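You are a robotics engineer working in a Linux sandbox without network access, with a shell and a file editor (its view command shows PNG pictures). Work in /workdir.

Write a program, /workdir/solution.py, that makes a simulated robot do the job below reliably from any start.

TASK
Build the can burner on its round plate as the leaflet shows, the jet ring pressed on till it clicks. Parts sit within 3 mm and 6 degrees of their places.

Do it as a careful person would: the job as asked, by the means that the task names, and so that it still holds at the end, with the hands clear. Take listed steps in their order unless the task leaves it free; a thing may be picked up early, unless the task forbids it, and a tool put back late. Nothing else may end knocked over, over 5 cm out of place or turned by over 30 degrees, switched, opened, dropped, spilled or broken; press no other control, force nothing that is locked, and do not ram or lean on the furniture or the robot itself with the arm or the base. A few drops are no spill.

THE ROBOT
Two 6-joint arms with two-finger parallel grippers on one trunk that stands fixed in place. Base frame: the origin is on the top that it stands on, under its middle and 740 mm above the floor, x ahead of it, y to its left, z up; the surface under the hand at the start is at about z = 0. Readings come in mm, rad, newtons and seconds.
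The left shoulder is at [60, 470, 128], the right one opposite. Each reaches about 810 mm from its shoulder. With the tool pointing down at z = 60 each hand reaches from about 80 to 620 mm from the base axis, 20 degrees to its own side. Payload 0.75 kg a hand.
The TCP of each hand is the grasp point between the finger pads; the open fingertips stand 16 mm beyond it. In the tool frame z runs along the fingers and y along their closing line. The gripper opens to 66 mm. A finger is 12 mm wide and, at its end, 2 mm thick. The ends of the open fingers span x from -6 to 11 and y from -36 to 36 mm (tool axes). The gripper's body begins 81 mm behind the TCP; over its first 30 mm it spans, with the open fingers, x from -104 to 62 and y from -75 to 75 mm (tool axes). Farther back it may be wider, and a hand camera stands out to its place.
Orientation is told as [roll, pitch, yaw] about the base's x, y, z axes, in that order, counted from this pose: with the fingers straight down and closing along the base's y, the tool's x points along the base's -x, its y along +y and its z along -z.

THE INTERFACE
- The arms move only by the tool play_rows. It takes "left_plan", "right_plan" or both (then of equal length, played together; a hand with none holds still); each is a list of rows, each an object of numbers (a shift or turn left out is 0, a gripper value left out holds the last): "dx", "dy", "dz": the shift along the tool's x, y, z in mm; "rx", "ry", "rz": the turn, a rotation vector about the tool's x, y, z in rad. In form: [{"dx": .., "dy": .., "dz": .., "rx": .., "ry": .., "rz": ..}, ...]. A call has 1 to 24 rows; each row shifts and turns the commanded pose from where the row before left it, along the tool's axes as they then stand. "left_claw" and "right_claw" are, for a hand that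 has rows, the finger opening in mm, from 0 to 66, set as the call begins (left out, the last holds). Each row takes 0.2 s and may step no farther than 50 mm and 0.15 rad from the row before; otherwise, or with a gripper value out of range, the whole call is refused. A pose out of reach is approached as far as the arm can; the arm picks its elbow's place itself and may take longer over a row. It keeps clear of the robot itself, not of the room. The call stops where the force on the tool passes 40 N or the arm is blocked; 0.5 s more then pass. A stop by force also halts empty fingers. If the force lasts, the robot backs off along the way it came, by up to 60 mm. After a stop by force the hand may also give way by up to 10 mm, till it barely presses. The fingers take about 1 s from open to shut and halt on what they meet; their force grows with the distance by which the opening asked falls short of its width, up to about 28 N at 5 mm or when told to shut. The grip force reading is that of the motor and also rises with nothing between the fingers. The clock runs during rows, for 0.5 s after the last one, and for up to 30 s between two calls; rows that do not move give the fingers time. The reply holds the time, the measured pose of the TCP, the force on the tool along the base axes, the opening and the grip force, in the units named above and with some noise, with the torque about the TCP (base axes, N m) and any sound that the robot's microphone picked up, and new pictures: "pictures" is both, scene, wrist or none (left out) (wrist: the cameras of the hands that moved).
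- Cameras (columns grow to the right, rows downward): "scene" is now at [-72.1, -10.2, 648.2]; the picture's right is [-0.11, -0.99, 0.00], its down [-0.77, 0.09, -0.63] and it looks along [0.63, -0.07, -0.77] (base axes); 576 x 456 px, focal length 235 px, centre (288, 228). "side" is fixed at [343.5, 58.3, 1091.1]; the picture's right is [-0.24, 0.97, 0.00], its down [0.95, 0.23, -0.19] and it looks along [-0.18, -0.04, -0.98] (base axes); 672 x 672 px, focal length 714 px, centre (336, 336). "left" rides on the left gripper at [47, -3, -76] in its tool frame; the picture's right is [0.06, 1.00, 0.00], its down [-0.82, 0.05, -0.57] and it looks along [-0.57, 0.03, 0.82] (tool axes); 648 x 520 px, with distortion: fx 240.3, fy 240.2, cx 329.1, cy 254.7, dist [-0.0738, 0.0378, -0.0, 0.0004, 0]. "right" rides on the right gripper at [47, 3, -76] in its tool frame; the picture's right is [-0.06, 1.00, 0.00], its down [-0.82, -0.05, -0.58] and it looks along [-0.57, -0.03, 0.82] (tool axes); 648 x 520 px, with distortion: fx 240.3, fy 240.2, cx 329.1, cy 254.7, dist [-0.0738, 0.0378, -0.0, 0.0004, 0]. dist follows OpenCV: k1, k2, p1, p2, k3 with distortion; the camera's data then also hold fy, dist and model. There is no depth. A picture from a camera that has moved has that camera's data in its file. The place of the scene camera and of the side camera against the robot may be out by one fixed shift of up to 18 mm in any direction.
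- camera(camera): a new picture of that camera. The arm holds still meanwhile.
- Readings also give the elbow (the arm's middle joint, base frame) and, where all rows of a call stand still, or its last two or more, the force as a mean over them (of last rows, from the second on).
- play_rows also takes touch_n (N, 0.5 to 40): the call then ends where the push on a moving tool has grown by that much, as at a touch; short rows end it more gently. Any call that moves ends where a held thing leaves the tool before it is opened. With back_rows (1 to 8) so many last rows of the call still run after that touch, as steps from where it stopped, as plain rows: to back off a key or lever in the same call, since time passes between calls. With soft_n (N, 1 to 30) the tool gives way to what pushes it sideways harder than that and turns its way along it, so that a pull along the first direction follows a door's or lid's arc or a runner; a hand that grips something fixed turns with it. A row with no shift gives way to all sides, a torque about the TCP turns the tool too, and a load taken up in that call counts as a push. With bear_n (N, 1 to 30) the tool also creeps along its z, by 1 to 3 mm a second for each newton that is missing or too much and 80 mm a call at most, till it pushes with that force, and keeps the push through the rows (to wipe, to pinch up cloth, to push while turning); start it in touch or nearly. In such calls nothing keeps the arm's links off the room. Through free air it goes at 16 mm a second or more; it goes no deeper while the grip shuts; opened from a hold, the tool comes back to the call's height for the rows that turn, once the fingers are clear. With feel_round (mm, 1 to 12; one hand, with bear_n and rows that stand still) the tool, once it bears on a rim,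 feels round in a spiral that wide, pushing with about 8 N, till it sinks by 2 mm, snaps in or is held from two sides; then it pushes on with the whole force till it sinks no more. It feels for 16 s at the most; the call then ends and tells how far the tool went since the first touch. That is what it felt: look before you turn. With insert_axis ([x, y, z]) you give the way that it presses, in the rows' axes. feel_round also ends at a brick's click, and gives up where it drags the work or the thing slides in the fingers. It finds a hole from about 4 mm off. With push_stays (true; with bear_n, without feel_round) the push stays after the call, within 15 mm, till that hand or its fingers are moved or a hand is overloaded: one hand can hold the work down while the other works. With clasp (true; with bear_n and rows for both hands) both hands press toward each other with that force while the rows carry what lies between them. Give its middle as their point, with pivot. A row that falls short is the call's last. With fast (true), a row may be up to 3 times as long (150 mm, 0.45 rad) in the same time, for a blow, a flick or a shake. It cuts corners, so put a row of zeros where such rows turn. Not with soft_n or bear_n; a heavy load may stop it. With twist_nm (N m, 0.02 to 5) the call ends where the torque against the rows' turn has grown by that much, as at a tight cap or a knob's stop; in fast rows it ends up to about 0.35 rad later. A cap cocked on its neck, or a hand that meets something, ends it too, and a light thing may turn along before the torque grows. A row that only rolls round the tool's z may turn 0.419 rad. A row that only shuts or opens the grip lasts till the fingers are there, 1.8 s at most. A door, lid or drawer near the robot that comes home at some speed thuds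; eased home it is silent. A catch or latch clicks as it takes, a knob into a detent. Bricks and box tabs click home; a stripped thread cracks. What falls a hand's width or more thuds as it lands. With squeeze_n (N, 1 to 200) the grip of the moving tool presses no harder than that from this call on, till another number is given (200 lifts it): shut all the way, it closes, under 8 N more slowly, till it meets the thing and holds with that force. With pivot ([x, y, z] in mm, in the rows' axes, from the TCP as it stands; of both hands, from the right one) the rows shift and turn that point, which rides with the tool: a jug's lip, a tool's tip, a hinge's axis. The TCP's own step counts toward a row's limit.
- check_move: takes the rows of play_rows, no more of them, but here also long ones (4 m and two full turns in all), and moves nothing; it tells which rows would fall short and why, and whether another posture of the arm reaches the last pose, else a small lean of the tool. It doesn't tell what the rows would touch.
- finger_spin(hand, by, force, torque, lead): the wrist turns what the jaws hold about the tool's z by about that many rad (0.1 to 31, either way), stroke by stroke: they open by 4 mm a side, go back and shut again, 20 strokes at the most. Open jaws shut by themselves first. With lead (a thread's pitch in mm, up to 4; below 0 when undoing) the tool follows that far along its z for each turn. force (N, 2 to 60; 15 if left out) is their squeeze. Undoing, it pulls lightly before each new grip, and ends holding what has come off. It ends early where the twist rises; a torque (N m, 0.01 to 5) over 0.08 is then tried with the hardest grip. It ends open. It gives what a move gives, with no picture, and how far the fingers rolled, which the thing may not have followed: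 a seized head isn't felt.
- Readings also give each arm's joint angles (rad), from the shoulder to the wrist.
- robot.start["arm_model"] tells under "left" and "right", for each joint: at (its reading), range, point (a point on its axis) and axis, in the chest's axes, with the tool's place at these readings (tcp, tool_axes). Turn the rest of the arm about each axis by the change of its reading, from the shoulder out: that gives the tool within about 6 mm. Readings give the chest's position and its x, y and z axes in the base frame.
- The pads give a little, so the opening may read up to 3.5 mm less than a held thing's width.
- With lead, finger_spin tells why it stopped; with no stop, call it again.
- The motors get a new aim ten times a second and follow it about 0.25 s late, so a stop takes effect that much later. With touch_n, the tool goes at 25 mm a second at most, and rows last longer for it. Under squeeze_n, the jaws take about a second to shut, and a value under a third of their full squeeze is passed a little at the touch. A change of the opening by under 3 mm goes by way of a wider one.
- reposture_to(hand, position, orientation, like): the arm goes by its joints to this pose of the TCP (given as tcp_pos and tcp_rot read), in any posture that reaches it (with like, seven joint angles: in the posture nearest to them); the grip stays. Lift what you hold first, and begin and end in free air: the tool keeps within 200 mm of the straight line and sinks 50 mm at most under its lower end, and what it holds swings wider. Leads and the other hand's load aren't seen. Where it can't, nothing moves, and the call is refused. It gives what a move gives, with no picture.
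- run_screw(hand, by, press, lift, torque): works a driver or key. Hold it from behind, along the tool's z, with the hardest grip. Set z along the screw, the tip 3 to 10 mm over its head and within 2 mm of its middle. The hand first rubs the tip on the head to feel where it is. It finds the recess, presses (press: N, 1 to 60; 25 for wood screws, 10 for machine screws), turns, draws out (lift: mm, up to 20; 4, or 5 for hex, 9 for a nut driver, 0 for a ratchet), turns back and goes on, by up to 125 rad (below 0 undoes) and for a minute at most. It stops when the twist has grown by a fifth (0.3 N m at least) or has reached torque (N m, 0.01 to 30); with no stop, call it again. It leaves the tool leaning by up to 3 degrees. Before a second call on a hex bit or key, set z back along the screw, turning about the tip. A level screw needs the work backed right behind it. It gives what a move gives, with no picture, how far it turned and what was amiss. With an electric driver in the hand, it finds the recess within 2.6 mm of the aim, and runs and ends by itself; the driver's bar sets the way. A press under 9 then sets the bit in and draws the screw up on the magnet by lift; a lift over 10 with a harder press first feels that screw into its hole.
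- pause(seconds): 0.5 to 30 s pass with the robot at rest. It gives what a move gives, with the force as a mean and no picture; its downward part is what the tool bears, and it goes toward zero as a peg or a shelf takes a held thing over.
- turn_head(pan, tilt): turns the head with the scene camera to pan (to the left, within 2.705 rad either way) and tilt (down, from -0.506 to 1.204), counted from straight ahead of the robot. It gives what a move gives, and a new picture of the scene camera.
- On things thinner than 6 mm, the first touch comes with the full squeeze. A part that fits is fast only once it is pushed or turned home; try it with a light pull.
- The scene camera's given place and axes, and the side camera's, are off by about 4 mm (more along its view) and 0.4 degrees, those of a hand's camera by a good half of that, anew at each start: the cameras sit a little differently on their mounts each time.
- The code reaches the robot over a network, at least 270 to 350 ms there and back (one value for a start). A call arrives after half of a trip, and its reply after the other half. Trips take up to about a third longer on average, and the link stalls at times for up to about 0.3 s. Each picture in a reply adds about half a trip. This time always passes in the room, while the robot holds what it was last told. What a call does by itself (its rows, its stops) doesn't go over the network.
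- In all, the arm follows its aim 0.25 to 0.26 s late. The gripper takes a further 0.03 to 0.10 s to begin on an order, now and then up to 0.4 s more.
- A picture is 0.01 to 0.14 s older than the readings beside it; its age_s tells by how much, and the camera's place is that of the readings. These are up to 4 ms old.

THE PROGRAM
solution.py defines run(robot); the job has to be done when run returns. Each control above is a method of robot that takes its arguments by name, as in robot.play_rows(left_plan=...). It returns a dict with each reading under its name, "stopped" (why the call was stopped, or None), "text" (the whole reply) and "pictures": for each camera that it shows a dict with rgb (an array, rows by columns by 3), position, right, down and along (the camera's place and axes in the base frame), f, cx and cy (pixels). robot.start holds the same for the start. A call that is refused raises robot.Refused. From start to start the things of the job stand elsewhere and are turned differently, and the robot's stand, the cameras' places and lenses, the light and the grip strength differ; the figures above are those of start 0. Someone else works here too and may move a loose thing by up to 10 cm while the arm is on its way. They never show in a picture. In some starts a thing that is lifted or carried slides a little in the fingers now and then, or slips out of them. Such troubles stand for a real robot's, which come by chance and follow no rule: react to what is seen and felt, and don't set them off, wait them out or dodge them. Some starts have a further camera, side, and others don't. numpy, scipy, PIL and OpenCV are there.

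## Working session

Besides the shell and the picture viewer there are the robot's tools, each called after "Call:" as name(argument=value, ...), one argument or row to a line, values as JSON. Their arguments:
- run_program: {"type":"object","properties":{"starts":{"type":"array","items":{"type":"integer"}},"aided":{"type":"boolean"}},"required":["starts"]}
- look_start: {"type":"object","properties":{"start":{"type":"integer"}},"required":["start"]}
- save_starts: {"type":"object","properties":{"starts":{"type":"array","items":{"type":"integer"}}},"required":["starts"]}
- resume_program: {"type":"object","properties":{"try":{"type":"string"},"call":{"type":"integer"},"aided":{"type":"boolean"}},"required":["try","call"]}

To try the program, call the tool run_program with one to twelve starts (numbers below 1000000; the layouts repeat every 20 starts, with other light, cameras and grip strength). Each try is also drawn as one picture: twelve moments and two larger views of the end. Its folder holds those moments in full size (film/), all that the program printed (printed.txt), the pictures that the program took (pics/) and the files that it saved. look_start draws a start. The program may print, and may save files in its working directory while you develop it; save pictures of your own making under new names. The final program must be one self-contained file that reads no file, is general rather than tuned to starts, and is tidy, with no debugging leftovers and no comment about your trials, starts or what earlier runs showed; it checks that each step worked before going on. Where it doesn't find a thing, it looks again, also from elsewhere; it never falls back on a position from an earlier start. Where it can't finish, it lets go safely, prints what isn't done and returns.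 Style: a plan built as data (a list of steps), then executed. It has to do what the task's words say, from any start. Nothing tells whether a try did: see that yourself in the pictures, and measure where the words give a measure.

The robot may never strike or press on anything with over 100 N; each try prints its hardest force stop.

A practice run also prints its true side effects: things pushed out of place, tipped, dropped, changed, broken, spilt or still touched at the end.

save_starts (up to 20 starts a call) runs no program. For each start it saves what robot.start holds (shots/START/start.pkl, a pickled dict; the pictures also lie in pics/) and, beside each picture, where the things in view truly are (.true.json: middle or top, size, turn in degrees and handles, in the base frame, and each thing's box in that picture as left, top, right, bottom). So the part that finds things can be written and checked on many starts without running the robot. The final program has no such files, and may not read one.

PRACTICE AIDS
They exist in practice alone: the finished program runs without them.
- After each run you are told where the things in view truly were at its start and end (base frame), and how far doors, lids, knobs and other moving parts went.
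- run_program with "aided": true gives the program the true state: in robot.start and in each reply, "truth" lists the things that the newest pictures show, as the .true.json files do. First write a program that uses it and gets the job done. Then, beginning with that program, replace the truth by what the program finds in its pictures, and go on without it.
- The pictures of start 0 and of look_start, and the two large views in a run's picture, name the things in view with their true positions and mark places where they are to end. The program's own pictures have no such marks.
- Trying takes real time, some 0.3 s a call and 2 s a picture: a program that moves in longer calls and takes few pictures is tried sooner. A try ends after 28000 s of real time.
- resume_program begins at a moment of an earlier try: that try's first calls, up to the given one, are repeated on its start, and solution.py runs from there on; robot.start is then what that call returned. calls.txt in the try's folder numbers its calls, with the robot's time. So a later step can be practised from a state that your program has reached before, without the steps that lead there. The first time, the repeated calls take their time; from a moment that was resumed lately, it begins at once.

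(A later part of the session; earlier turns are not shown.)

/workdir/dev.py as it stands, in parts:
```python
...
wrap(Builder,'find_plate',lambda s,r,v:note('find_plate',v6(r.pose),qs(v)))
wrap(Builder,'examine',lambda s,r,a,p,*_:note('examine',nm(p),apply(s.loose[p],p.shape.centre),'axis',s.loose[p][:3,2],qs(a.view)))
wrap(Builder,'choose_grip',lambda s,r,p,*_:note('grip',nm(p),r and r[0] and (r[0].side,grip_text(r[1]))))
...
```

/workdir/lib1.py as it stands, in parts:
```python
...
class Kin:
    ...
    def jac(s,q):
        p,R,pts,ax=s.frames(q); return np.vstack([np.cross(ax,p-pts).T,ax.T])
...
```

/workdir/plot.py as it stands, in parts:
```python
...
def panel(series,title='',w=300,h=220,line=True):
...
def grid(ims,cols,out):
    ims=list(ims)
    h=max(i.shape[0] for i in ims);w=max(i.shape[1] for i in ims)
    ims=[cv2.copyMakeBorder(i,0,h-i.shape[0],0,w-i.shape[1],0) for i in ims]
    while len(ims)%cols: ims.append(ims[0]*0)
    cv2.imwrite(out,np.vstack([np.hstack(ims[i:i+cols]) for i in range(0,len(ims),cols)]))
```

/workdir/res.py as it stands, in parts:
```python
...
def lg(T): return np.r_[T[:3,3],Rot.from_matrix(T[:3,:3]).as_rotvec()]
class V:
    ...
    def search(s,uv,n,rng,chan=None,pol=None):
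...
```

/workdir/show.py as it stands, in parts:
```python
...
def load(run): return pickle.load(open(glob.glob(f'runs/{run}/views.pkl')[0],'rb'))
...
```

Call:
run_program(
  starts=[9,6],
  aided=true,
)

```text
start 9: the program ran to its end; ended at 327 s after 119 calls; force stops 1, the hardest at 44 N; side effects: canb jets is still touched; picture: runs/013_start9/film.png
truly, at the start (base frame, mm): blue fuel cup middle [344.0, 210.0, 18.0], turned -56.0 degrees; black felt wick middle [219.0, 289.0, 22.0], turned 153.0 degrees; copper inner wall middle [419.0, 212.0, 26.0], turned 58.0 degrees; brass filler plug middle [306.0, -261.0, 19.0], turned 168.0 degrees; steel pot support middle [355.0, -220.0, 48.0], turned -90.0 degrees; brass pot support middle [430.0, -220.0, 48.0], turned -90.0 degrees; red jet ring middle [137.0, 55.0, 15.0], turned -69.0 degrees; steel priming plate middle [309.0, -20.0, 20.0], turned -90.0 degrees; can burner board middle [344.0, -20.0, 12.0], turned -90.0 degrees; can burner leaflet middle [611.0, -8.0, 133.0], turned -92.0 degrees
truly, at the end (base frame, mm): blue fuel cup middle [308.0, -20.0, 26.0], turned -73.0 degrees; black felt wick middle [309.0, -20.0, 33.0], turned -146.0 degrees; copper inner wall middle [309.0, -20.0, 37.0], turned 38.0 degrees; brass filler plug middle [306.0, -261.0, 19.0], turned 168.0 degrees; steel pot support middle [355.0, -220.0, 48.0], turned -90.0 degrees; brass pot support middle [430.0, -220.0, 48.0], turned -90.0 degrees; red jet ring middle [309.0, -20.0, 42.0], turned -36.0 degrees; steel priming plate middle [309.0, -20.0, 20.0], turned -90.0 degrees; can burner board middle [344.0, -20.0, 12.0], turned -90.0 degrees; can burner leaflet middle [611.0,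 -8.0, 133.0], turned -92.0 degrees; teal pack towel middle [165.0, -762.0, 21.0], its own corners [[262.0, -681.0, 1.0], [236.0, -755.0, 1.0], [125.0, -864.0, 18.0], [182.0, -691.0, 7.0]], 22% lying open; blue bandana middle [470.0, -768.0, 25.0], its own corners [[526.0, -728.0, 38.0], [614.0, -743.0, 8.0], [357.0, -746.0, 91.0], [341.0, -805.0, 0.0]], 21% lying open
Stopped: the left arm stopped: stopped in row 5 (left hand): the force on the tool passed its limit at 44 N (the readings are from after the stop); the commanded pose is now the measured one. Not done: press the jet ring on till it clicks; put the filler plug in; slot the steel pot support in; slot the brass pot support in across it; take the hands clear.

start 6: the program ran to its end; ended at 278 s after 101 calls; force stops 1, the hardest at 40 N; side effects: canb jets is still touched; picture: runs/013_start6/film.png
truly, at the start (base frame, mm): blue fuel cup middle [362.0, 257.0, 18.0], turned 13.0 degrees; black felt wick middle [198.0, 27.0, 22.0], turned 6.0 degrees; copper inner wall middle [232.0, 251.0, 26.0], turned 1.0 degrees; brass filler plug middle [443.0, -121.0, 19.0], turned -97.0 degrees; steel pot support middle [355.0, -220.0, 48.0], turned -90.0 degrees; brass pot support middle [430.0, -220.0, 48.0], turned -90.0 degrees; red jet ring middle [219.0, -162.0, 24.0], turned -80.0 degrees; steel priming plate middle [309.0, -20.0, 20.0], turned -90.0 degrees; can burner board middle [344.0, -20.0, 12.0], turned -90.0 degrees; can burner leaflet middle [610.0, -30.0, 133.0], turned -88.0 degrees
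truly, at the end (base frame, mm): blue fuel cup middle [309.0, -19.0, 26.0], turned -2.0 degrees; black felt wick middle [308.0, -20.0, 33.0], turned 38.0 degrees; copper inner wall middle [308.0, -21.0, 37.0], turned 33.0 degrees; brass filler plug middle [443.0, -121.0, 19.0], turned -97.0 degrees; steel pot support middle [355.0, -220.0, 48.0], turned -90.0 degrees; brass pot support middle [430.0, -220.0, 48.0], turned -90.0 degrees; red jet ring middle [309.0, -19.0, 42.0], turned -96.0 degrees; steel priming plate middle [309.0, -20.0, 20.0], turned -90.0 degrees; can burner board middle [344.0, -20.0, 12.0], turned -90.0 degrees; can burner leaflet middle [610.0, -30.0, 133.0], turned -88.0 degrees; teal pack towel middle [165.0, -762.0, 21.0], its own corners [[262.0, -681.0, 1.0], [236.0, -755.0, 1.0], [125.0, -864.0, 18.0], [182.0, -691.0, 7.0]], 22% lying open; blue bandana middle [470.0, -768.0, 25.0], its own corners [[526.0, -728.0, 38.0], [614.0, -743.0, 8.0], [357.0, -746.0, 91.0], [341.0, -805.0, 0.0]], 21% lying open
Stopped: the left arm stopped: stopped in row 5 (left hand): the force on the tool passed its limit at 40 N (the readings are from after the stop); the commanded pose is now the measured one. Not done: press the jet ring on till it clicks; put the filler plug in; slot the steel pot support in; slot the brass pot support in across it; take the hands clear.
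```

```bash
cd /workdir && cat > lg.py <<'E'
import sys,re,glob
# lg.py run from to [pattern]: compact log
f=glob.glob(f'runs/{sys.argv[1]}/log.txt')[0];a,b=int(sys.argv[2]),int(sys.argv[3]);pat=sys.argv[4] if len(sys.argv)>4 else ''
for l in open(f):
    try: n=int(l.split()[0])
    except: continue
    if a<=n<=b and re.search(pat,l):
        l=re.sub(r' pl \[[^\]]*\]','',l)
        l=re.sub(r'\[([-\d\.e\+ ]+)\]',lambda m:'['+' '.join(('%.1f'%float(x)).replace('-0.0','0').replace('0.0','0') if abs(float(x))<10 else '%.1f'%float(x) for x in m.group(1).split())+']',l)
        l=re.sub(r'^\s*(\d+)\s+\d+s',r'\1',l)
        print(l.strip()[:210])
E
sed -i "s/'axis',s.loose\[p\]\[:3,2\]/'axis',s.loose[p][:2,2]*57.3/" dev.py
python3 lg.py 013_start6 78 101; python3 lg.py 013_start9 108 120;python3 - <<'E'
from res import *
ims=[]
for s in 6,9:
    A=pickle.load(open(f'runs/013_start{s}/arm.pkl','rb'))
    T=np.array([Kin(a['side']).jac(a['q']).T@np.r_[np.array(a['F'])/1000,a['M']] for a in A]);E=np.array([a['q']-a['cmd'] for a in A])*1000
    for j in range(6): ims.append(panel([(T[:,j],E[:,j])],f'{j} slope {np.polyfit(T[:,j],E[:,j],1).round(1)}',320,240,False))
grid(ims,6,'v/b.png')
E
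python3 show.py 013_start6 90 94 97 100
```

```text
78 held ring w 53.8 d [-0.1 -0.7 0.3 -0.3 0.1 0] rel [-89.1 -142.5 -18.9] [-0.2 0] F 4.3 ring 0.80/172
79 held ring w 53.8 d [-0.1 0.2 0 0.7 0.1 0] rel [-91.0 -147.2 6.1] [0 0.5] F -7.8 ring 0.84/174
80 held ring w 53.8 d [0.2 -0.1 0 -0.1 -0.3 0] rel [-3.0 -2.4 37.9] [0.3 1.4] F -2.0 plate 0.69/306 ring 0.81/173
81 held ring w 53.8 d [0 0 0 0 -0.1 0] rel [-1.9 -1.0 33.4] [0.4 0.7] F 5.2 plate 0.67/299 ring 0.81/173
82 held ring w 53.8 d [0 0 0 0 0 0] rel [0.1 -0.1 27.7] [0.3 0.3] F 4.7 plate 0.67/276 ring 0.82/173
83 held ring w 53.8 d [0 0 0 0 0.1 0] rel [0 0 21.6] [0.3 0.2] F 5.1 plate 0.65/272 ring 0.81/173
84 held ring w 53.8 d [0 0 0 0 0 0] rel [0.1 0.3 14.7] [0.3 0.3] F 5.1 plate 0.64/268 ring 0.81/173
85 held ring w 53.8 d [0 0 0 0 0 0] rel [0.3 0.5 8.4] [0.3 0.2] F 4.9 plate 0.63/272 ring 0.82/173
86 held ring w 53.8 d [0 -0.1 0.1 -0.2 0 0] rel [0 -0.3 2.3] [0.4 0.3] F 5.2 plate 0.61/288 ring 0.80/172
89 check ring [-0.2 0.2 17.6 -0.1 0 0] plate 0.67/472 ring 0.81/206
92 press [-0.2 -0.3 17.5 -0.1 0.2 0] [-1.4 0.3 54.8] [-9.2, 18.5, -4.4] 0.8754438307328841
93 press [0.1 -0.3 17.4 -0.2 -0.3 0] [-0.7 1.0 46.3] [4.1, -7.9, 4.1] 0.8467461286547987
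94 press [-0.1 -0.3 17.6 -0.2 0.1 0] [-0.4 0.9 38.5] [6.3, -12.9, 2.9] 0.8546039271420575
95 press [-0.2 -0.3 17.6 -0.3 0.2 0] [0.1 -0.1 36.9] [4.2, -10.5, 3.6] 0.8579439253076953
96 press [-0.1 -0.2 17.7 -0.1 0 0] [0.4 -0.8 33.0] [3.8, -6.9, 3.5] 0.8338288593016345
97 !! play_rows None ['heard: snap']
97 press [-0.3 0.1 16.3 -0.5 -0.4 0] [-0.1 0 29.4] [-6.6, 14.0, 1.3] 0.7805637443112269
98 press [-0.2 0.2 16.1 -0.6 -0.4 0] [-0.1 0 29.4] [-5.3, 9.4, 8.4] 0.7820669340388183
99 press [-0.1 0.2 16.0 -0.4 -0.3 0] [0 0 29.4] [-4.7, 9.0, 15.3] 0.7985476635872913
100 press [-0.1 0.3 16.0 -0.5 -0.3 0] [0 0 29.4] [-6.1, 12.6, 21.0] 0.8040993521487132
101 !! play_rows stopped in row 5 (left hand): the force on the tool passed its limit at 40 N (the readings are from after the stop); the commanded pose is now the measured one ['stops so far: 1, the hardest at
101 TROUBLE in follow the left arm stopped: stopped in row 5 (left hand): the force on the tool passed its limit at 40 N (the readings are from after the stop); the commanded pose is now the measured one
101 cpu 14.828143593
109 check ring [-0.5 -0.1 17.6 0.1 -0.1 0] plate 0.64/476 ring 0.75/207
110 press [-0.4 0 17.4 -0.3 -0.5 0] [-1.0 0.1 55.5] [-10.4, 20.6, -4.4] 0.7887743376234124
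111 press [-0.4 0 17.5 -0.3 -0.3 0] [-0.8 -1.0 52.0] [6.3, -12.3, 5.3] 0.7936654153863585
112 press [-0.5 0 17.6 -0.2 -0.2 0] [-0.2 0.7 41.7] [6.5, -14.0, 3.3] 0.7855350326100495
113 press [-0.4 0 17.6 -0.1 -0.4 0] [0.8 -1.2 39.1] [3.9, -6.8, 4.7] 0.7978013766393279
114 !! play_rows None ['heard: snap']
114 press [-0.7 0 16.4 -0.4 0.5 0] [0.3 0.2 31.1] [-8.2, 15.4, 1.2] 0.7318426282351783
115 press [-0.6 -0.1 16.1 0.2 0.1 0] [0.4 0.3 31.1] [-1.6, 4.2, 11.0] 0.7250680204156267
116 press [-0.9 -0.3 16.1 0 0.8 0] [0.3 0.2 30.9] [0.2, -0.2, 20.0] 0.7217620776317486
117 press [-0.6 -0.4 16.1 0.1 0.4 0] [0.4 0.2 30.9] [5.0, -10.2, 29.6] 0.7041244959213757
118 press [-0.5 -0.2 15.9 0.1 0 0] [0.4 0.3 31.0] [-7.3, 13.7, 27.4] 0.7366834930912626
119 !! play_rows stopped in row 5 (left hand): the force on the tool passed its limit at 44 N (the readings are from after the stop); the commanded pose is now the measured one ['stops so far: 1, the hardest at
119 TROUBLE in follow the left arm stopped: stopped in row 5 (left hand): the force on the tool passed its limit at 44 N (the readings are from after the stop); the commanded pose is now the measured one
119 cpu 17.641119108999998
```

View /workdir/v/b.png

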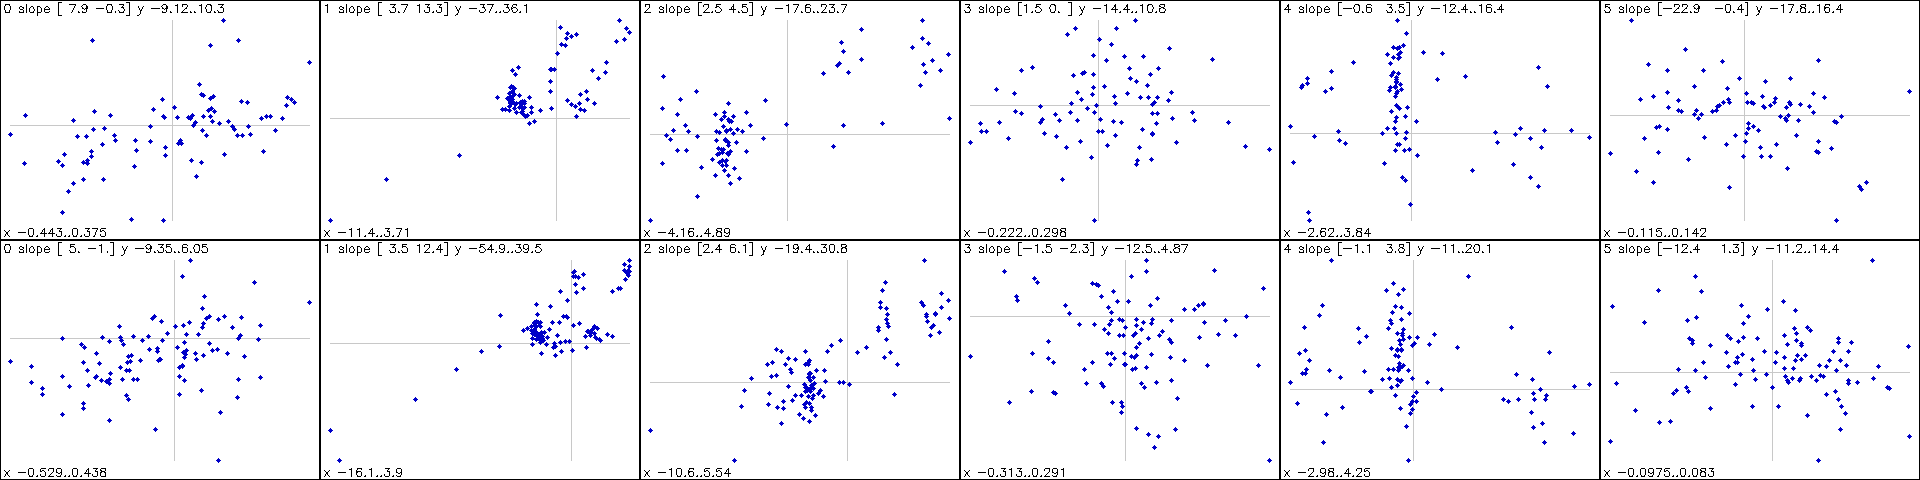

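View /workdir/v/a.png

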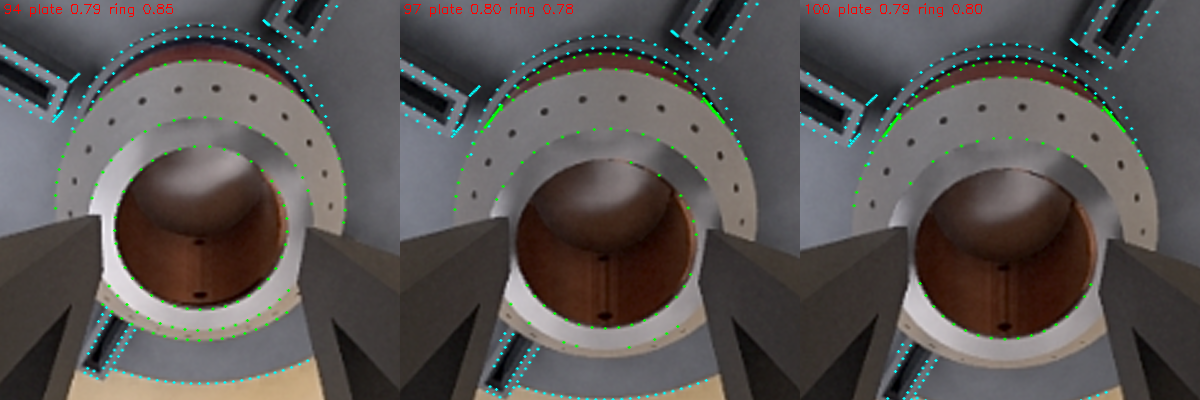

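```bash
cd /workdir && wc -l src/*.py dev.py && cat src/a_head.py src/b_shapes.py
```

```text
   81 src/a_head.py
  169 src/b_shapes.py
  167 src/c_vision.py
  173 src/d_arm.py
   54 src/e_parts.py
  140 src/f_bench.py
   17 src/g_find.py
  209 src/h_job.py
   70 dev.py
 1080 total
"""Builds the can burner on its plate in the leaflet's order.

The head camera finds the parts roughly. Each hand's camera then measures them by
fitting their known edges, and guides every grasp and every insertion. Lengths are
in mm, angles in rad, and a pose is a 4 x 4 matrix.
"""
from dataclasses import dataclass
from itertools import product

import cv2
import numpy as np
from numpy.linalg import inv, norm
from scipy.optimize import least_squares
from scipy.spatial.transform import Rotation

DEG = np.pi / 180


class Trouble(Exception):
    """A move or a check did not come out as it should."""


# ---------------------------------------------------------------- geometry

def twist(vector):
    """The pose for a shift and a rotation vector, six numbers in all."""
    pose = np.eye(4)
    pose[:3, :3] = cv2.Rodrigues(np.array(vector[3:], float))[0]
    pose[:3, 3] = vector[:3]
    return pose


def untwist(pose):
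    return np.r_[pose[:3, 3], Rotation.from_matrix(pose[:3, :3]).as_rotvec()]


def shift(x=0.0, y=0.0, z=0.0):
    return twist((x, y, z, 0, 0, 0))


def turn(x=0.0, y=0.0, z=0.0):
    return twist((0, 0, 0, x, y, z))


def apply(pose, points):
    return points @ pose[:3, :3].T + pose[:3, 3]


def unit(vectors):
    return vectors / (norm(vectors, axis=-1, keepdims=True) + 1e-12)


def tilt_of(pose):
    return np.arccos(np.clip(pose[2, 2], -1, 1))


def yaw_of(pose):
    return np.arctan2(pose[1, 0] - pose[0, 1], pose[0, 0] + pose[1, 1])


def levelled(pose):
    return shift(*pose[:3, 3]) @ turn(z=yaw_of(pose))


def pointing(yaw, lean):
    """Fingers down, turned by yaw, their tips leaning away from the camera's side."""
    return turn(z=yaw) @ turn(y=np.pi - lean)


@dataclass
class Block:
    """An obstacle: a box that stands on its pose, widened all round by a radius."""
    pose: np.ndarray
    size: tuple
    radius: float = 0.0

    def distance(self, points):
        half = np.array(self.size) / 2
        beyond = np.abs(apply(inv(self.pose), points) - (0, 0, half[2])) - half
        aside = norm(np.maximum(beyond[:, :2], 0), axis=1) - self.radius
        return np.hypot(np.maximum(aside, 0), np.maximum(beyond[:, 2], 0))
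# ---------------------------------------------------------------- shapes

def circle(radius, z, count=60):
    """Points round the z axis, each with its tangent: rows of six numbers."""
    angle = (np.arange(count) + 0.5) * 2 * np.pi / count
    cos, sin = np.cos(angle), np.sin(angle)
    return np.c_[radius * cos, radius * sin, np.full(count, z), -sin, cos, np.zeros(count)]


def line(start, end, spacing=2.5):
    """Points between two ends, each with its tangent."""
    span = np.subtract(end, start)
    count = max(2, round(norm(span) / spacing))
    share = (np.arange(count)[:, None] + 1) / (count + 1)
    return np.c_[start + share * span, np.tile(unit(span), (count, 1))]


def sides(corners):
    return zip(corners, corners[1:] + corners[:1])


def stencil(corners):
    """A test of whether points (a >= 0, b) lie inside a polygon."""
    cells = np.zeros((1000, 1000), np.uint8)
    cv2.fillPoly(cells, [np.round(np.add(corners, (0, 1)) * 10).astype(np.int32)], 1)

    def cell(value):
        return np.clip(value * 10 + 0.5, 0, 999).astype(np.int32)

    return lambda a, b: cells[cell(b + 1), cell(a)] > 0


class Shape:
    """A rigid thing as a camera sees it. Its origin is the middle of its underside."""
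    size = (0.0, 0.0, 0.0)
    radius = 0.0
    paint = ()

    def __init__(self, edges):
        self.sharp = np.vstack(edges)

    @property
    def centre(self):
        return np.array([0, 0, self.size[2] / 2])

    def block(self, pose):
        return Block(pose, self.size, self.radius)

    def edges(self, eye):
        return self.sharp

    def solid(self, points):
        return np.zeros(points.shape[:-1], bool)

    def hides(self, points, eye):
        """Which of the points this shape hides from the eye."""
        bound = norm(np.array(self.size) / 2 + (self.radius, 0, 0))
        rays = unit(eye - points)
        nearest = ((self.centre - points) * rays).sum(1, keepdims=True)
        hidden = norm(points + nearest * rays - self.centre, axis=1) < bound
        lengths = nearest[hidden] + np.arange(-bound, bound, 0.5)
        probes = points[hidden, None] + lengths[..., None] * rays[hidden, None]
        hidden[hidden] = (self.solid(probes.astype(np.float32)) & (lengths > 1.2)).any(1)
        return hidden


class Round(Shape):
    """A turned part, given by its section (radius, z) and the corners that show as rims."""
    spins = np.arange(24) * 15 * DEG

    def __init__(self, section, rims, paint):
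        super().__init__([circle(*section[i], max(36, round(section[i][0] * 2.5))) for i in rims])
        self.inside = stencil(section)
        self.flanks = [(low, high) for low, high in sides(section)
                       if high[1] - low[1] > 5 and abs(high[0] - low[0]) < 1]
        self.radius, height = np.max(section, axis=0)
        self.size = (0, 0, height)
        self.paint = [(colour, circle(radius, z, 20)[:, :3]) for colour, radius, z in paint]

    def edges(self, eye):
        found = [self.sharp]
        for (low, high), sign in product(self.flanks, (-1, 1)):
            if low[0] < norm(eye[:2]):
                angle = np.arctan2(eye[1], eye[0]) + sign * np.arccos(low[0] / norm(eye[:2]))
                ends = [(r * np.cos(angle), r * np.sin(angle), z) for r, z in (low, high)]
                found.append(line(*ends, 1.5))
        return np.vstack(found)

    def solid(self, points):
        return self.inside(np.sqrt(points[..., 0] ** 2 + points[..., 1] ** 2) + 0.2, points[..., 2])


class Plate(Round):
    """The priming plate: a disc with a seat for the cup and four slotted blocks."""
    NEAR, FAR, HALF, TOP = 33.35, 58.65, 4.47, 20.0

    def __init__(self):
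        super().__init__([(0, 0), (64, 0), (64, 5.9), (30.3, 5.9), (30.3, 9.8), (28.2, 9.8),
                          (27, 8), (0, 8)], (1, 2, 4, 5),
                         [("slate", radius, 6) for radius in (15, 36, 46, 54, 61)])
        self.size = (0, 0, self.TOP)
        edges = []
        for inset in (1.78, 0):
            near, far, half = self.NEAR + inset, self.FAR - inset, self.HALF - inset
            corners = [(near, -half), (far, -half), (far, half), (near, half)]
            edges += [line((*a, self.TOP), (*b, self.TOP)) for a, b in sides(corners)]
        edges += [line((*corner, 6), (*corner, self.TOP)) for corner in corners]
        vectors = np.vstack(edges).reshape(-1, 3)
        self.sharp = np.vstack([self.sharp] + [apply(turn(z=k * 90 * DEG), vectors).reshape(-1, 6)
                                               for k in range(4)])

    def solid(self, points):
        x, y, z = np.abs(points[..., 0]), np.abs(points[..., 1]), points[..., 2]
        along, across = np.maximum(x, y), np.minimum(x, y)
        block = (along > self.NEAR) & (along < self.FAR) & (across < self.HALF) & (z < self.TOP)
        return block | super().solid(points)


class Support(Shape):
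    """A pot support: an arch of sheet in its y-z plane, notched from above or from below."""
    size = (2.0, 110.0, 78.0)
    spins = (0.0, np.pi)

    def __init__(self, colour, notch_up):
        arch = [(25, 58), (37, 46), (37, 0), (55, 0), (55, 74), (51, 78)]
        if notch_up:
            half = [(0, 58), *arch, (3.5, 78), (1.5, 74), (1.5, 68), (0, 68)]
        else:
            half = [(0, 68), (1.5, 68), (1.5, 62), (3.5, 58), *arch, (0, 78)]
        edges = [line((0, *a), (0, *b)) for a, b in zip(half, half[1:])]
        for z in (30, 46, 62):
            hole = circle(3.8, 0, 10)[:, [2, 0, 1, 5, 3, 4]]
            edges.append(hole * (1, 1, 1, -1, -1, -1) + (0, 46, z, 0, 0, 0))
        super().__init__(edges + [edge * (1, -1, 1, 1, 1, -1) for edge in edges])
        self.inside = stencil(half)
        spots = [(y, 68) for y in range(8, 40, 4)] + list(product((40, 46, 52), (22, 38, 54, 70)))
        self.paint = [(colour, np.array([(x, sign * y, z) for y, z in spots]))
                      for x, sign in product((-1, 1), repeat=2)]

    def edges(self, eye):
        """The outline: on the far face where the cut side shows, else on the near one."""
        outward = np.cross(self.sharp[:, 3:], (1, 0, 0))
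        cut_shows = ((eye - self.sharp[:, :3]) * outward).sum(1) > 0
        edges = self.sharp.copy()
        edges[:, 0] = np.where(cut_shows, -1, 1) * np.sign(eye[0])
        return np.vstack([edges, edges[cut_shows] * (-1, 1, 1, 1, 1, 1)])

    def solid(self, points):
        return (np.abs(points[..., 0]) < 0.999) & self.inside(np.abs(points[..., 1]), points[..., 2])


def finger_edges(opening):
    """The edges of both fingers that a hand's own camera sees, in the tool's frame."""
    ends = [((-1.5, 0, 16), (6.7, 0, 16)), ((-1.21, 0, 16), (-17.49, 4.45, -30)),
            ((8.66, 1.87, 16), (17.92, 21.68, -30))]
    return Shape([line(*(np.add(pair, (0, opening / 2, 0)) * (1, sign, 1)), 1.5)
                  for pair, sign in product(ends, (-1, 1))])


def hand_spheres(opening):
    """Spheres (x, y, z, radius) that cover the hand, in the tool's frame."""
    sections = [(16, -1.5, 9, 2, 0), (8, -4, 10, 5.5, 0), (-2, -8, 12, 10, 1), (-15, -12, 15, 15, 3),
                (-30, -17.5, 18, 22, 5), (-45, -22, 21, 40, 7), (-62, -26, 24, 42, 8)]
    fingers = [(x, sign * (opening / 2 + out), z, radius) for z, low, high, thick, radius in sections
               for x, out, sign in product((low, (low + high) / 2, high), (0, thick), (-1, 1))]
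    body = product(np.linspace(-98, 56, 8), np.linspace(-69, 69, 7), (-87, -125), (12,))
    camera = product((35, 62), (-18, 0, 18), (-72,), (12,))
    wrist = [(0, 0, -160, 55), (0, 0, -200, 55)]
    return np.array([*fingers, *body, *camera, *wrist], float)
```

```bash
cd /workdir && cat src/c_vision.py src/e_parts.py
```

```text
# ---------------------------------------------------------------- vision

DIRECTIONS = 8
WIDE, NARROW = (7, 4, 2.5, 1.5), (3.5, 2, 1.5)


class View:
    """One picture with its camera's pose, and with what stands in its way."""

    def __init__(self, picture):
        self.rgb = np.asarray(picture["rgb"])
        self.image = cv2.GaussianBlur(self.rgb.astype(np.float32), (0, 0), 0.7)
        self.focal = np.array([picture["f"], picture.get("fy", picture["f"])])
        self.middle = np.array([picture["cx"], picture["cy"]])
        self.lens = picture.get("dist", (0, 0, 0, 0, 0))
        axes = np.array([picture[key] for key in ("right", "down", "along")]).T
        self.pose = twist([*picture["position"], *Rotation.from_matrix(axes).as_rotvec()])
        self.clear = np.zeros(self.rgb.shape[:2], np.uint8)
        self.clear[4:-4, 4:-4] = 1
        self.blockers = []
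        self.grain = 0.6 + 2 * np.median(norm(np.diff(self.image[::4], axis=1), axis=2))
        self.maps = {}

    def project(self, points):
        local = apply(inv(self.pose), points)
        x, y = np.clip(local[:, :2] / np.maximum(local[:, 2:], 1), -4, 4).T
        k1, k2, p1, p2, _ = self.lens
        r2 = x * x + y * y
        gain = 1 + k1 * r2 + k2 * r2 * r2 + 2 * p1 * y + 2 * p2 * x
        return np.c_[x * gain + p2 * r2, y * gain + p1 * r2] * self.focal + self.middle

    def eye(self, pose):
        return (inv(pose) @ self.pose)[:3, 3]

    def shows(self, shape, pose, points):
        """Which of these points of a shape the picture should show."""
        placed = apply(pose, points)
        column, row = np.clip(self.project(placed), 0, np.array(self.clear.shape[::-1]) - 1).T
        shown = self.clear[row.astype(int), column.astype(int)] > 0
        for other, where in [(shape, pose), *self.blockers]:
            shown[shown] = ~other.hides(apply(inv(where), placed[shown]), self.eye(where))
        return shown

    def shown_edges(self, shape, pose):
        edges = shape.edges(self.eye(pose))
        return edges[self.shows(shape, pose, edges[:, :3])]

    def trace(self, edges, pose):
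        """The pixels of these edges, and their normals in the picture."""
        pixels = self.project(apply(pose, edges[:, :3]))
        along = unit(self.project(apply(pose, edges[:, :3] + 0.1 * edges[:, 3:])) - pixels)
        return pixels, along[:, ::-1] * (-1, 1)

    def crossings(self, pixels, normals, reach):
        """The edges that cross each normal: how far off they lie, and how plain they are (0..1)."""
        steps = np.arange(-reach - 1, reach + 1.01, 0.5)
        grid = pixels[:, None] + steps[:, None] * normals[:, None]
        aside = (normals[:, ::-1] * (1, -1))[:, None]
        lanes = [cv2.remap(self.image, (grid + k * aside).astype(np.float32), None, cv2.INTER_CUBIC,
                           borderMode=cv2.BORDER_REPLICATE) for k in (-1, 0, 1)]
        profile = sum(lanes) / 3
        slope = norm(profile[:, 2:] - profile[:, :-2], axis=2)
        skew = norm(lanes[2] - lanes[0], axis=2)[:, 2:-2] / 2
        before, here, after = slope[:, :-2], slope[:, 1:-1], slope[:, 2:]
        peak = (here > before) & (here >= after)
        offsets = steps[2:-2] + peak * (before - after) / np.minimum(before - 2 * here + after, -1e-6) / 4
        return offsets, peak * self.plainness(here, skew)

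    def plainness(self, slope, skew):
        return slope ** 2 / (slope ** 2 + (2.5 * skew) ** 2 + self.grain * slope + self.grain ** 2)

    def edge_maps(self, slack):
        """For each direction, how plainly an edge runs within slack pixels of each pixel."""
        if slack not in self.maps:
            dx, dy = (cv2.Scharr(self.image, -1, k, 1 - k, scale=1 / 32) for k in (1, 0))
            xx, xy, yy = (dx * dx).sum(2), (dx * dy).sum(2), (dy * dy).sum(2)
            angles = np.arange(DIRECTIONS, dtype=np.float32) * np.float32(np.pi / DIRECTIONS)
            slopes = [np.sqrt(np.abs(xx * cos * cos + 2 * xy * cos * sin + yy * sin * sin))
                      for cos, sin in zip(np.cos(angles), np.sin(angles))]
            kernel = np.ones((2 * slack - 1,) * 2, np.uint8)
            self.maps[slack] = [
                cv2.dilate(cv2.GaussianBlur(self.plainness(slope, slopes[k - DIRECTIONS // 2]),
                                            (0, 0), 0.8), kernel) for k, slope in enumerate(slopes)]
        return self.maps[slack]


@dataclass
class Sighting:
    """A fitted pose; quality is the share of the expected edges that the pictures confirm."""
    pose: np.ndarray
    quality: float = 0.0
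    points: int = 0
    information: np.ndarray = None


def fit(shape, views, guess, spread, reaches=WIDE, start=None):
    """Moves a shape till its edges lie on those in the views; spread is the doubt about guess."""
    pose = guess if start is None else start
    prior = np.diag(1 / np.square(spread))
    for reach in reaches:
        if reach in (reaches[0], reaches[-2]):
            shown = [(view, view.shown_edges(shape, pose)) for view in views]
        found = []
        for view, edges in shown:
            if len(edges) > 10:
                pixels, normals = view.trace(edges, pose)
                slopes = [((view.project(apply(pose @ twist(1e-4 * way), edges[:, :3])) - pixels)
                           * normals).sum(1) * 1e4 for way in np.eye(6)]
                found.append((np.transpose(slopes), *view.crossings(pixels, normals, reach)))
        if not found:
            return Sighting(guess)
        slopes, offsets, plainness = map(np.vstack, zip(*found))
        rows = np.arange(len(slopes))
        away, step = untwist(inv(guess) @ pose), np.zeros(6)
        for width in reach * np.array([1, 0.8, 0.6, 0.5, 0.5]):
            trust = plainness / (1 + ((offsets - (slopes @ step)[:, None]) / width) ** 2) ** 2
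            best = trust.argmax(1)
            weighted = slopes.T * trust[rows, best] / (1 + width) ** 2
            information = weighted @ slopes
            step = np.linalg.solve(information + prior, weighted @ offsets[rows, best] - prior @ away)
        pose = pose @ twist(step)
    hits = plainness * np.exp(-(offsets - (slopes @ step)[:, None]) ** 2)
    return Sighting(pose, hits.max(1).mean(), len(rows), information)


def gather(layers, pixels, reach):
    """The mean of the layers, each read at its pixel, for every shift of up to reach pixels."""
    size = (2 * reach + 1,) * 2
    return sum(cv2.getRectSubPix(layer, size, tuple(pixel))
               for layer, pixel in zip(layers, pixels)) / len(pixels)


def slide(shape, view, pose, reach, slack=2):
    """Slides a shape level, by up to reach pixels, to where the picture suits it best."""
    edges = view.shown_edges(shape, pose)
    if len(edges) < 30:
        return Sighting(pose)
    pixels, normals = view.trace(edges, pose)
    directions = np.round(np.arctan2(normals[:, 1], normals[:, 0]) * DIRECTIONS / np.pi).astype(int)
    maps = view.edge_maps(slack)
    score = gather([maps[k % DIRECTIONS] for k in directions], pixels, reach)
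    _, best, _, place = cv2.minMaxLoc(score)
    corners = view.project(apply(pose, shape.centre) + np.eye(3, k=-1))
    move = np.linalg.solve((corners[1:] - corners[0]).T, np.subtract(place, reach))
    return Sighting(shift(*move) @ pose, best, len(edges))


def best_of(sightings):
    return max(sightings, key=lambda sighting: sighting.quality)


def search(shape, view, guesses, reach, spread, keep=4):
    """The best fit of a shape near any of the guessed poses."""
    slid = sorted((slide(shape, view, guess, reach) for guess in guesses), key=lambda s: -s.quality)
    return best_of(fit(shape, [view], found.pose, spread) for found in slid[:keep])


def polish(shape, views, guess, spread, hops, start=None):
    """Fits a shape, then again from poses a hop away, for as long as that gives a better fit."""
    best = fit(shape, views, guess, spread, start=start)
    for _ in range(3):
        other = best_of(fit(shape, views, guess, spread, NARROW, best.pose @ twist(sign * np.array(hop)))
                        for hop, sign in product(hops, (-1, 1)))
        if other.quality < best.quality + 0.01:
            break
        best = other
    return best
# ---------------------------------------------------------------- the kit

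@dataclass(eq=False)
class Part:
    name: str
    shape: Shape
    seat: np.ndarray        # its place in the plate's frame
    entry: float            # the height over that place at which it meets its guide
    width: float            # its width where it is gripped
    tips: float             # the height of the fingertips over its underside
    offsets: tuple = (0,)   # how far from its middle it may be gripped
    slack: float = 1.0      # the height over its place at which it may be let go

    def grips(self):
        """The ways to hold it: a cost, and its pose in the tool's frame."""
        for degrees, offset in product((-30, -18, -8, 0, 8, 15, 22, 30, 40, 52), self.offsets):
            lean = degrees * DEG
            height = self.tips + 5 * (np.cos(lean) + abs(np.sin(lean)))
            tool = shift(0, -offset, height) @ pointing(90 * DEG, lean) @ shift(-2.5, 0, -11)
            yield abs(degrees - 15) / 15 + offset / 15, inv(tool)

    @property
    def opening(self):
        return min(FULLY_OPEN, self.width + 20)


PLATE = Plate()
BOARD_SIZE = (300, 760, 9)
CUP = Part("blue fuel cup", Round(
    [(0, 0), (25, 0), (26.5, 2), (26.5, 9.6), (25, 9.6), (25, 16), (24.2, 18), (23.7, 18),
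     (23.7, 2.4), (0, 2.4)], (2, 3, 6, 8),
    [("blue", 26.5, 6), ("grey", 8, 2.5), ("grey", 17, 2.5), ("grey", 23.4, 12)]),
    shift(z=8), entry=2, width=50, tips=11)
WICK = Part("black felt wick", Round(
    [(18.2, 0), (22.5, 0.5), (22.5, 24), (20, 26), (18.2, 26)], (0, 1, 2, 3),
    [("black", 22.5, 7), ("black", 22.5, 18), ("black", 20, 26), ("black", 17.9, 18)]),
    shift(z=10.5), entry=15.5, width=45, tips=17.5)
WALL = Part("copper inner wall", Round(
    [(15.8, 0), (17.3, 0.3), (17.3, 33.7), (15.8, 34)], (0, 1, 2, 3),
    [("copper", 17.4, 8), ("copper", 17.4, 24), ("copper", 16.7, 33.5), ("copper", 15.7, 28)]),
    shift(z=10.5), entry=26, width=35, tips=25, slack=3)
RING = Part("red jet ring", Round(
    [(26, 0), (27.5, 0), (27.5, 22), (20.1, 30.1), (15.45, 30.1), (15.45, 28), (26, 21)], (1, 2, 3, 4),
    [("red", 27.5, 7), ("red", 27.5, 15), ("grey", 24, 26), ("grey", 18, 30.2)]),
    shift(z=17.6), entry=19, width=55, tips=9, slack=4)
PLUG = Part("brass filler plug", Round(
    [(0, 0), (13, 0), (15, 3), (15, 7.3), (18.5, 7.3), (18.5, 9.4), (7.05, 9.4), (7.05, 19.7),
     (0, 19.7)], (1, 4, 5, 6, 7),
    [("brass", 15.5, 9.5), ("brass", 11, 9.5), ("brass", 4, 19.8)]),
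    shift(z=40.4), entry=7.5, width=14, tips=11.5)
STEEL = Part("steel pot support", Support("grey", notch_up=True),
             shift(z=6), entry=14, width=2, tips=62, offsets=(0, 14, 28))
BRASS = Part("brass pot support", Support("brass", notch_up=False),
             shift(z=6) @ turn(z=90 * DEG), entry=20, width=2, tips=62, offsets=(17, 27, 37))
```

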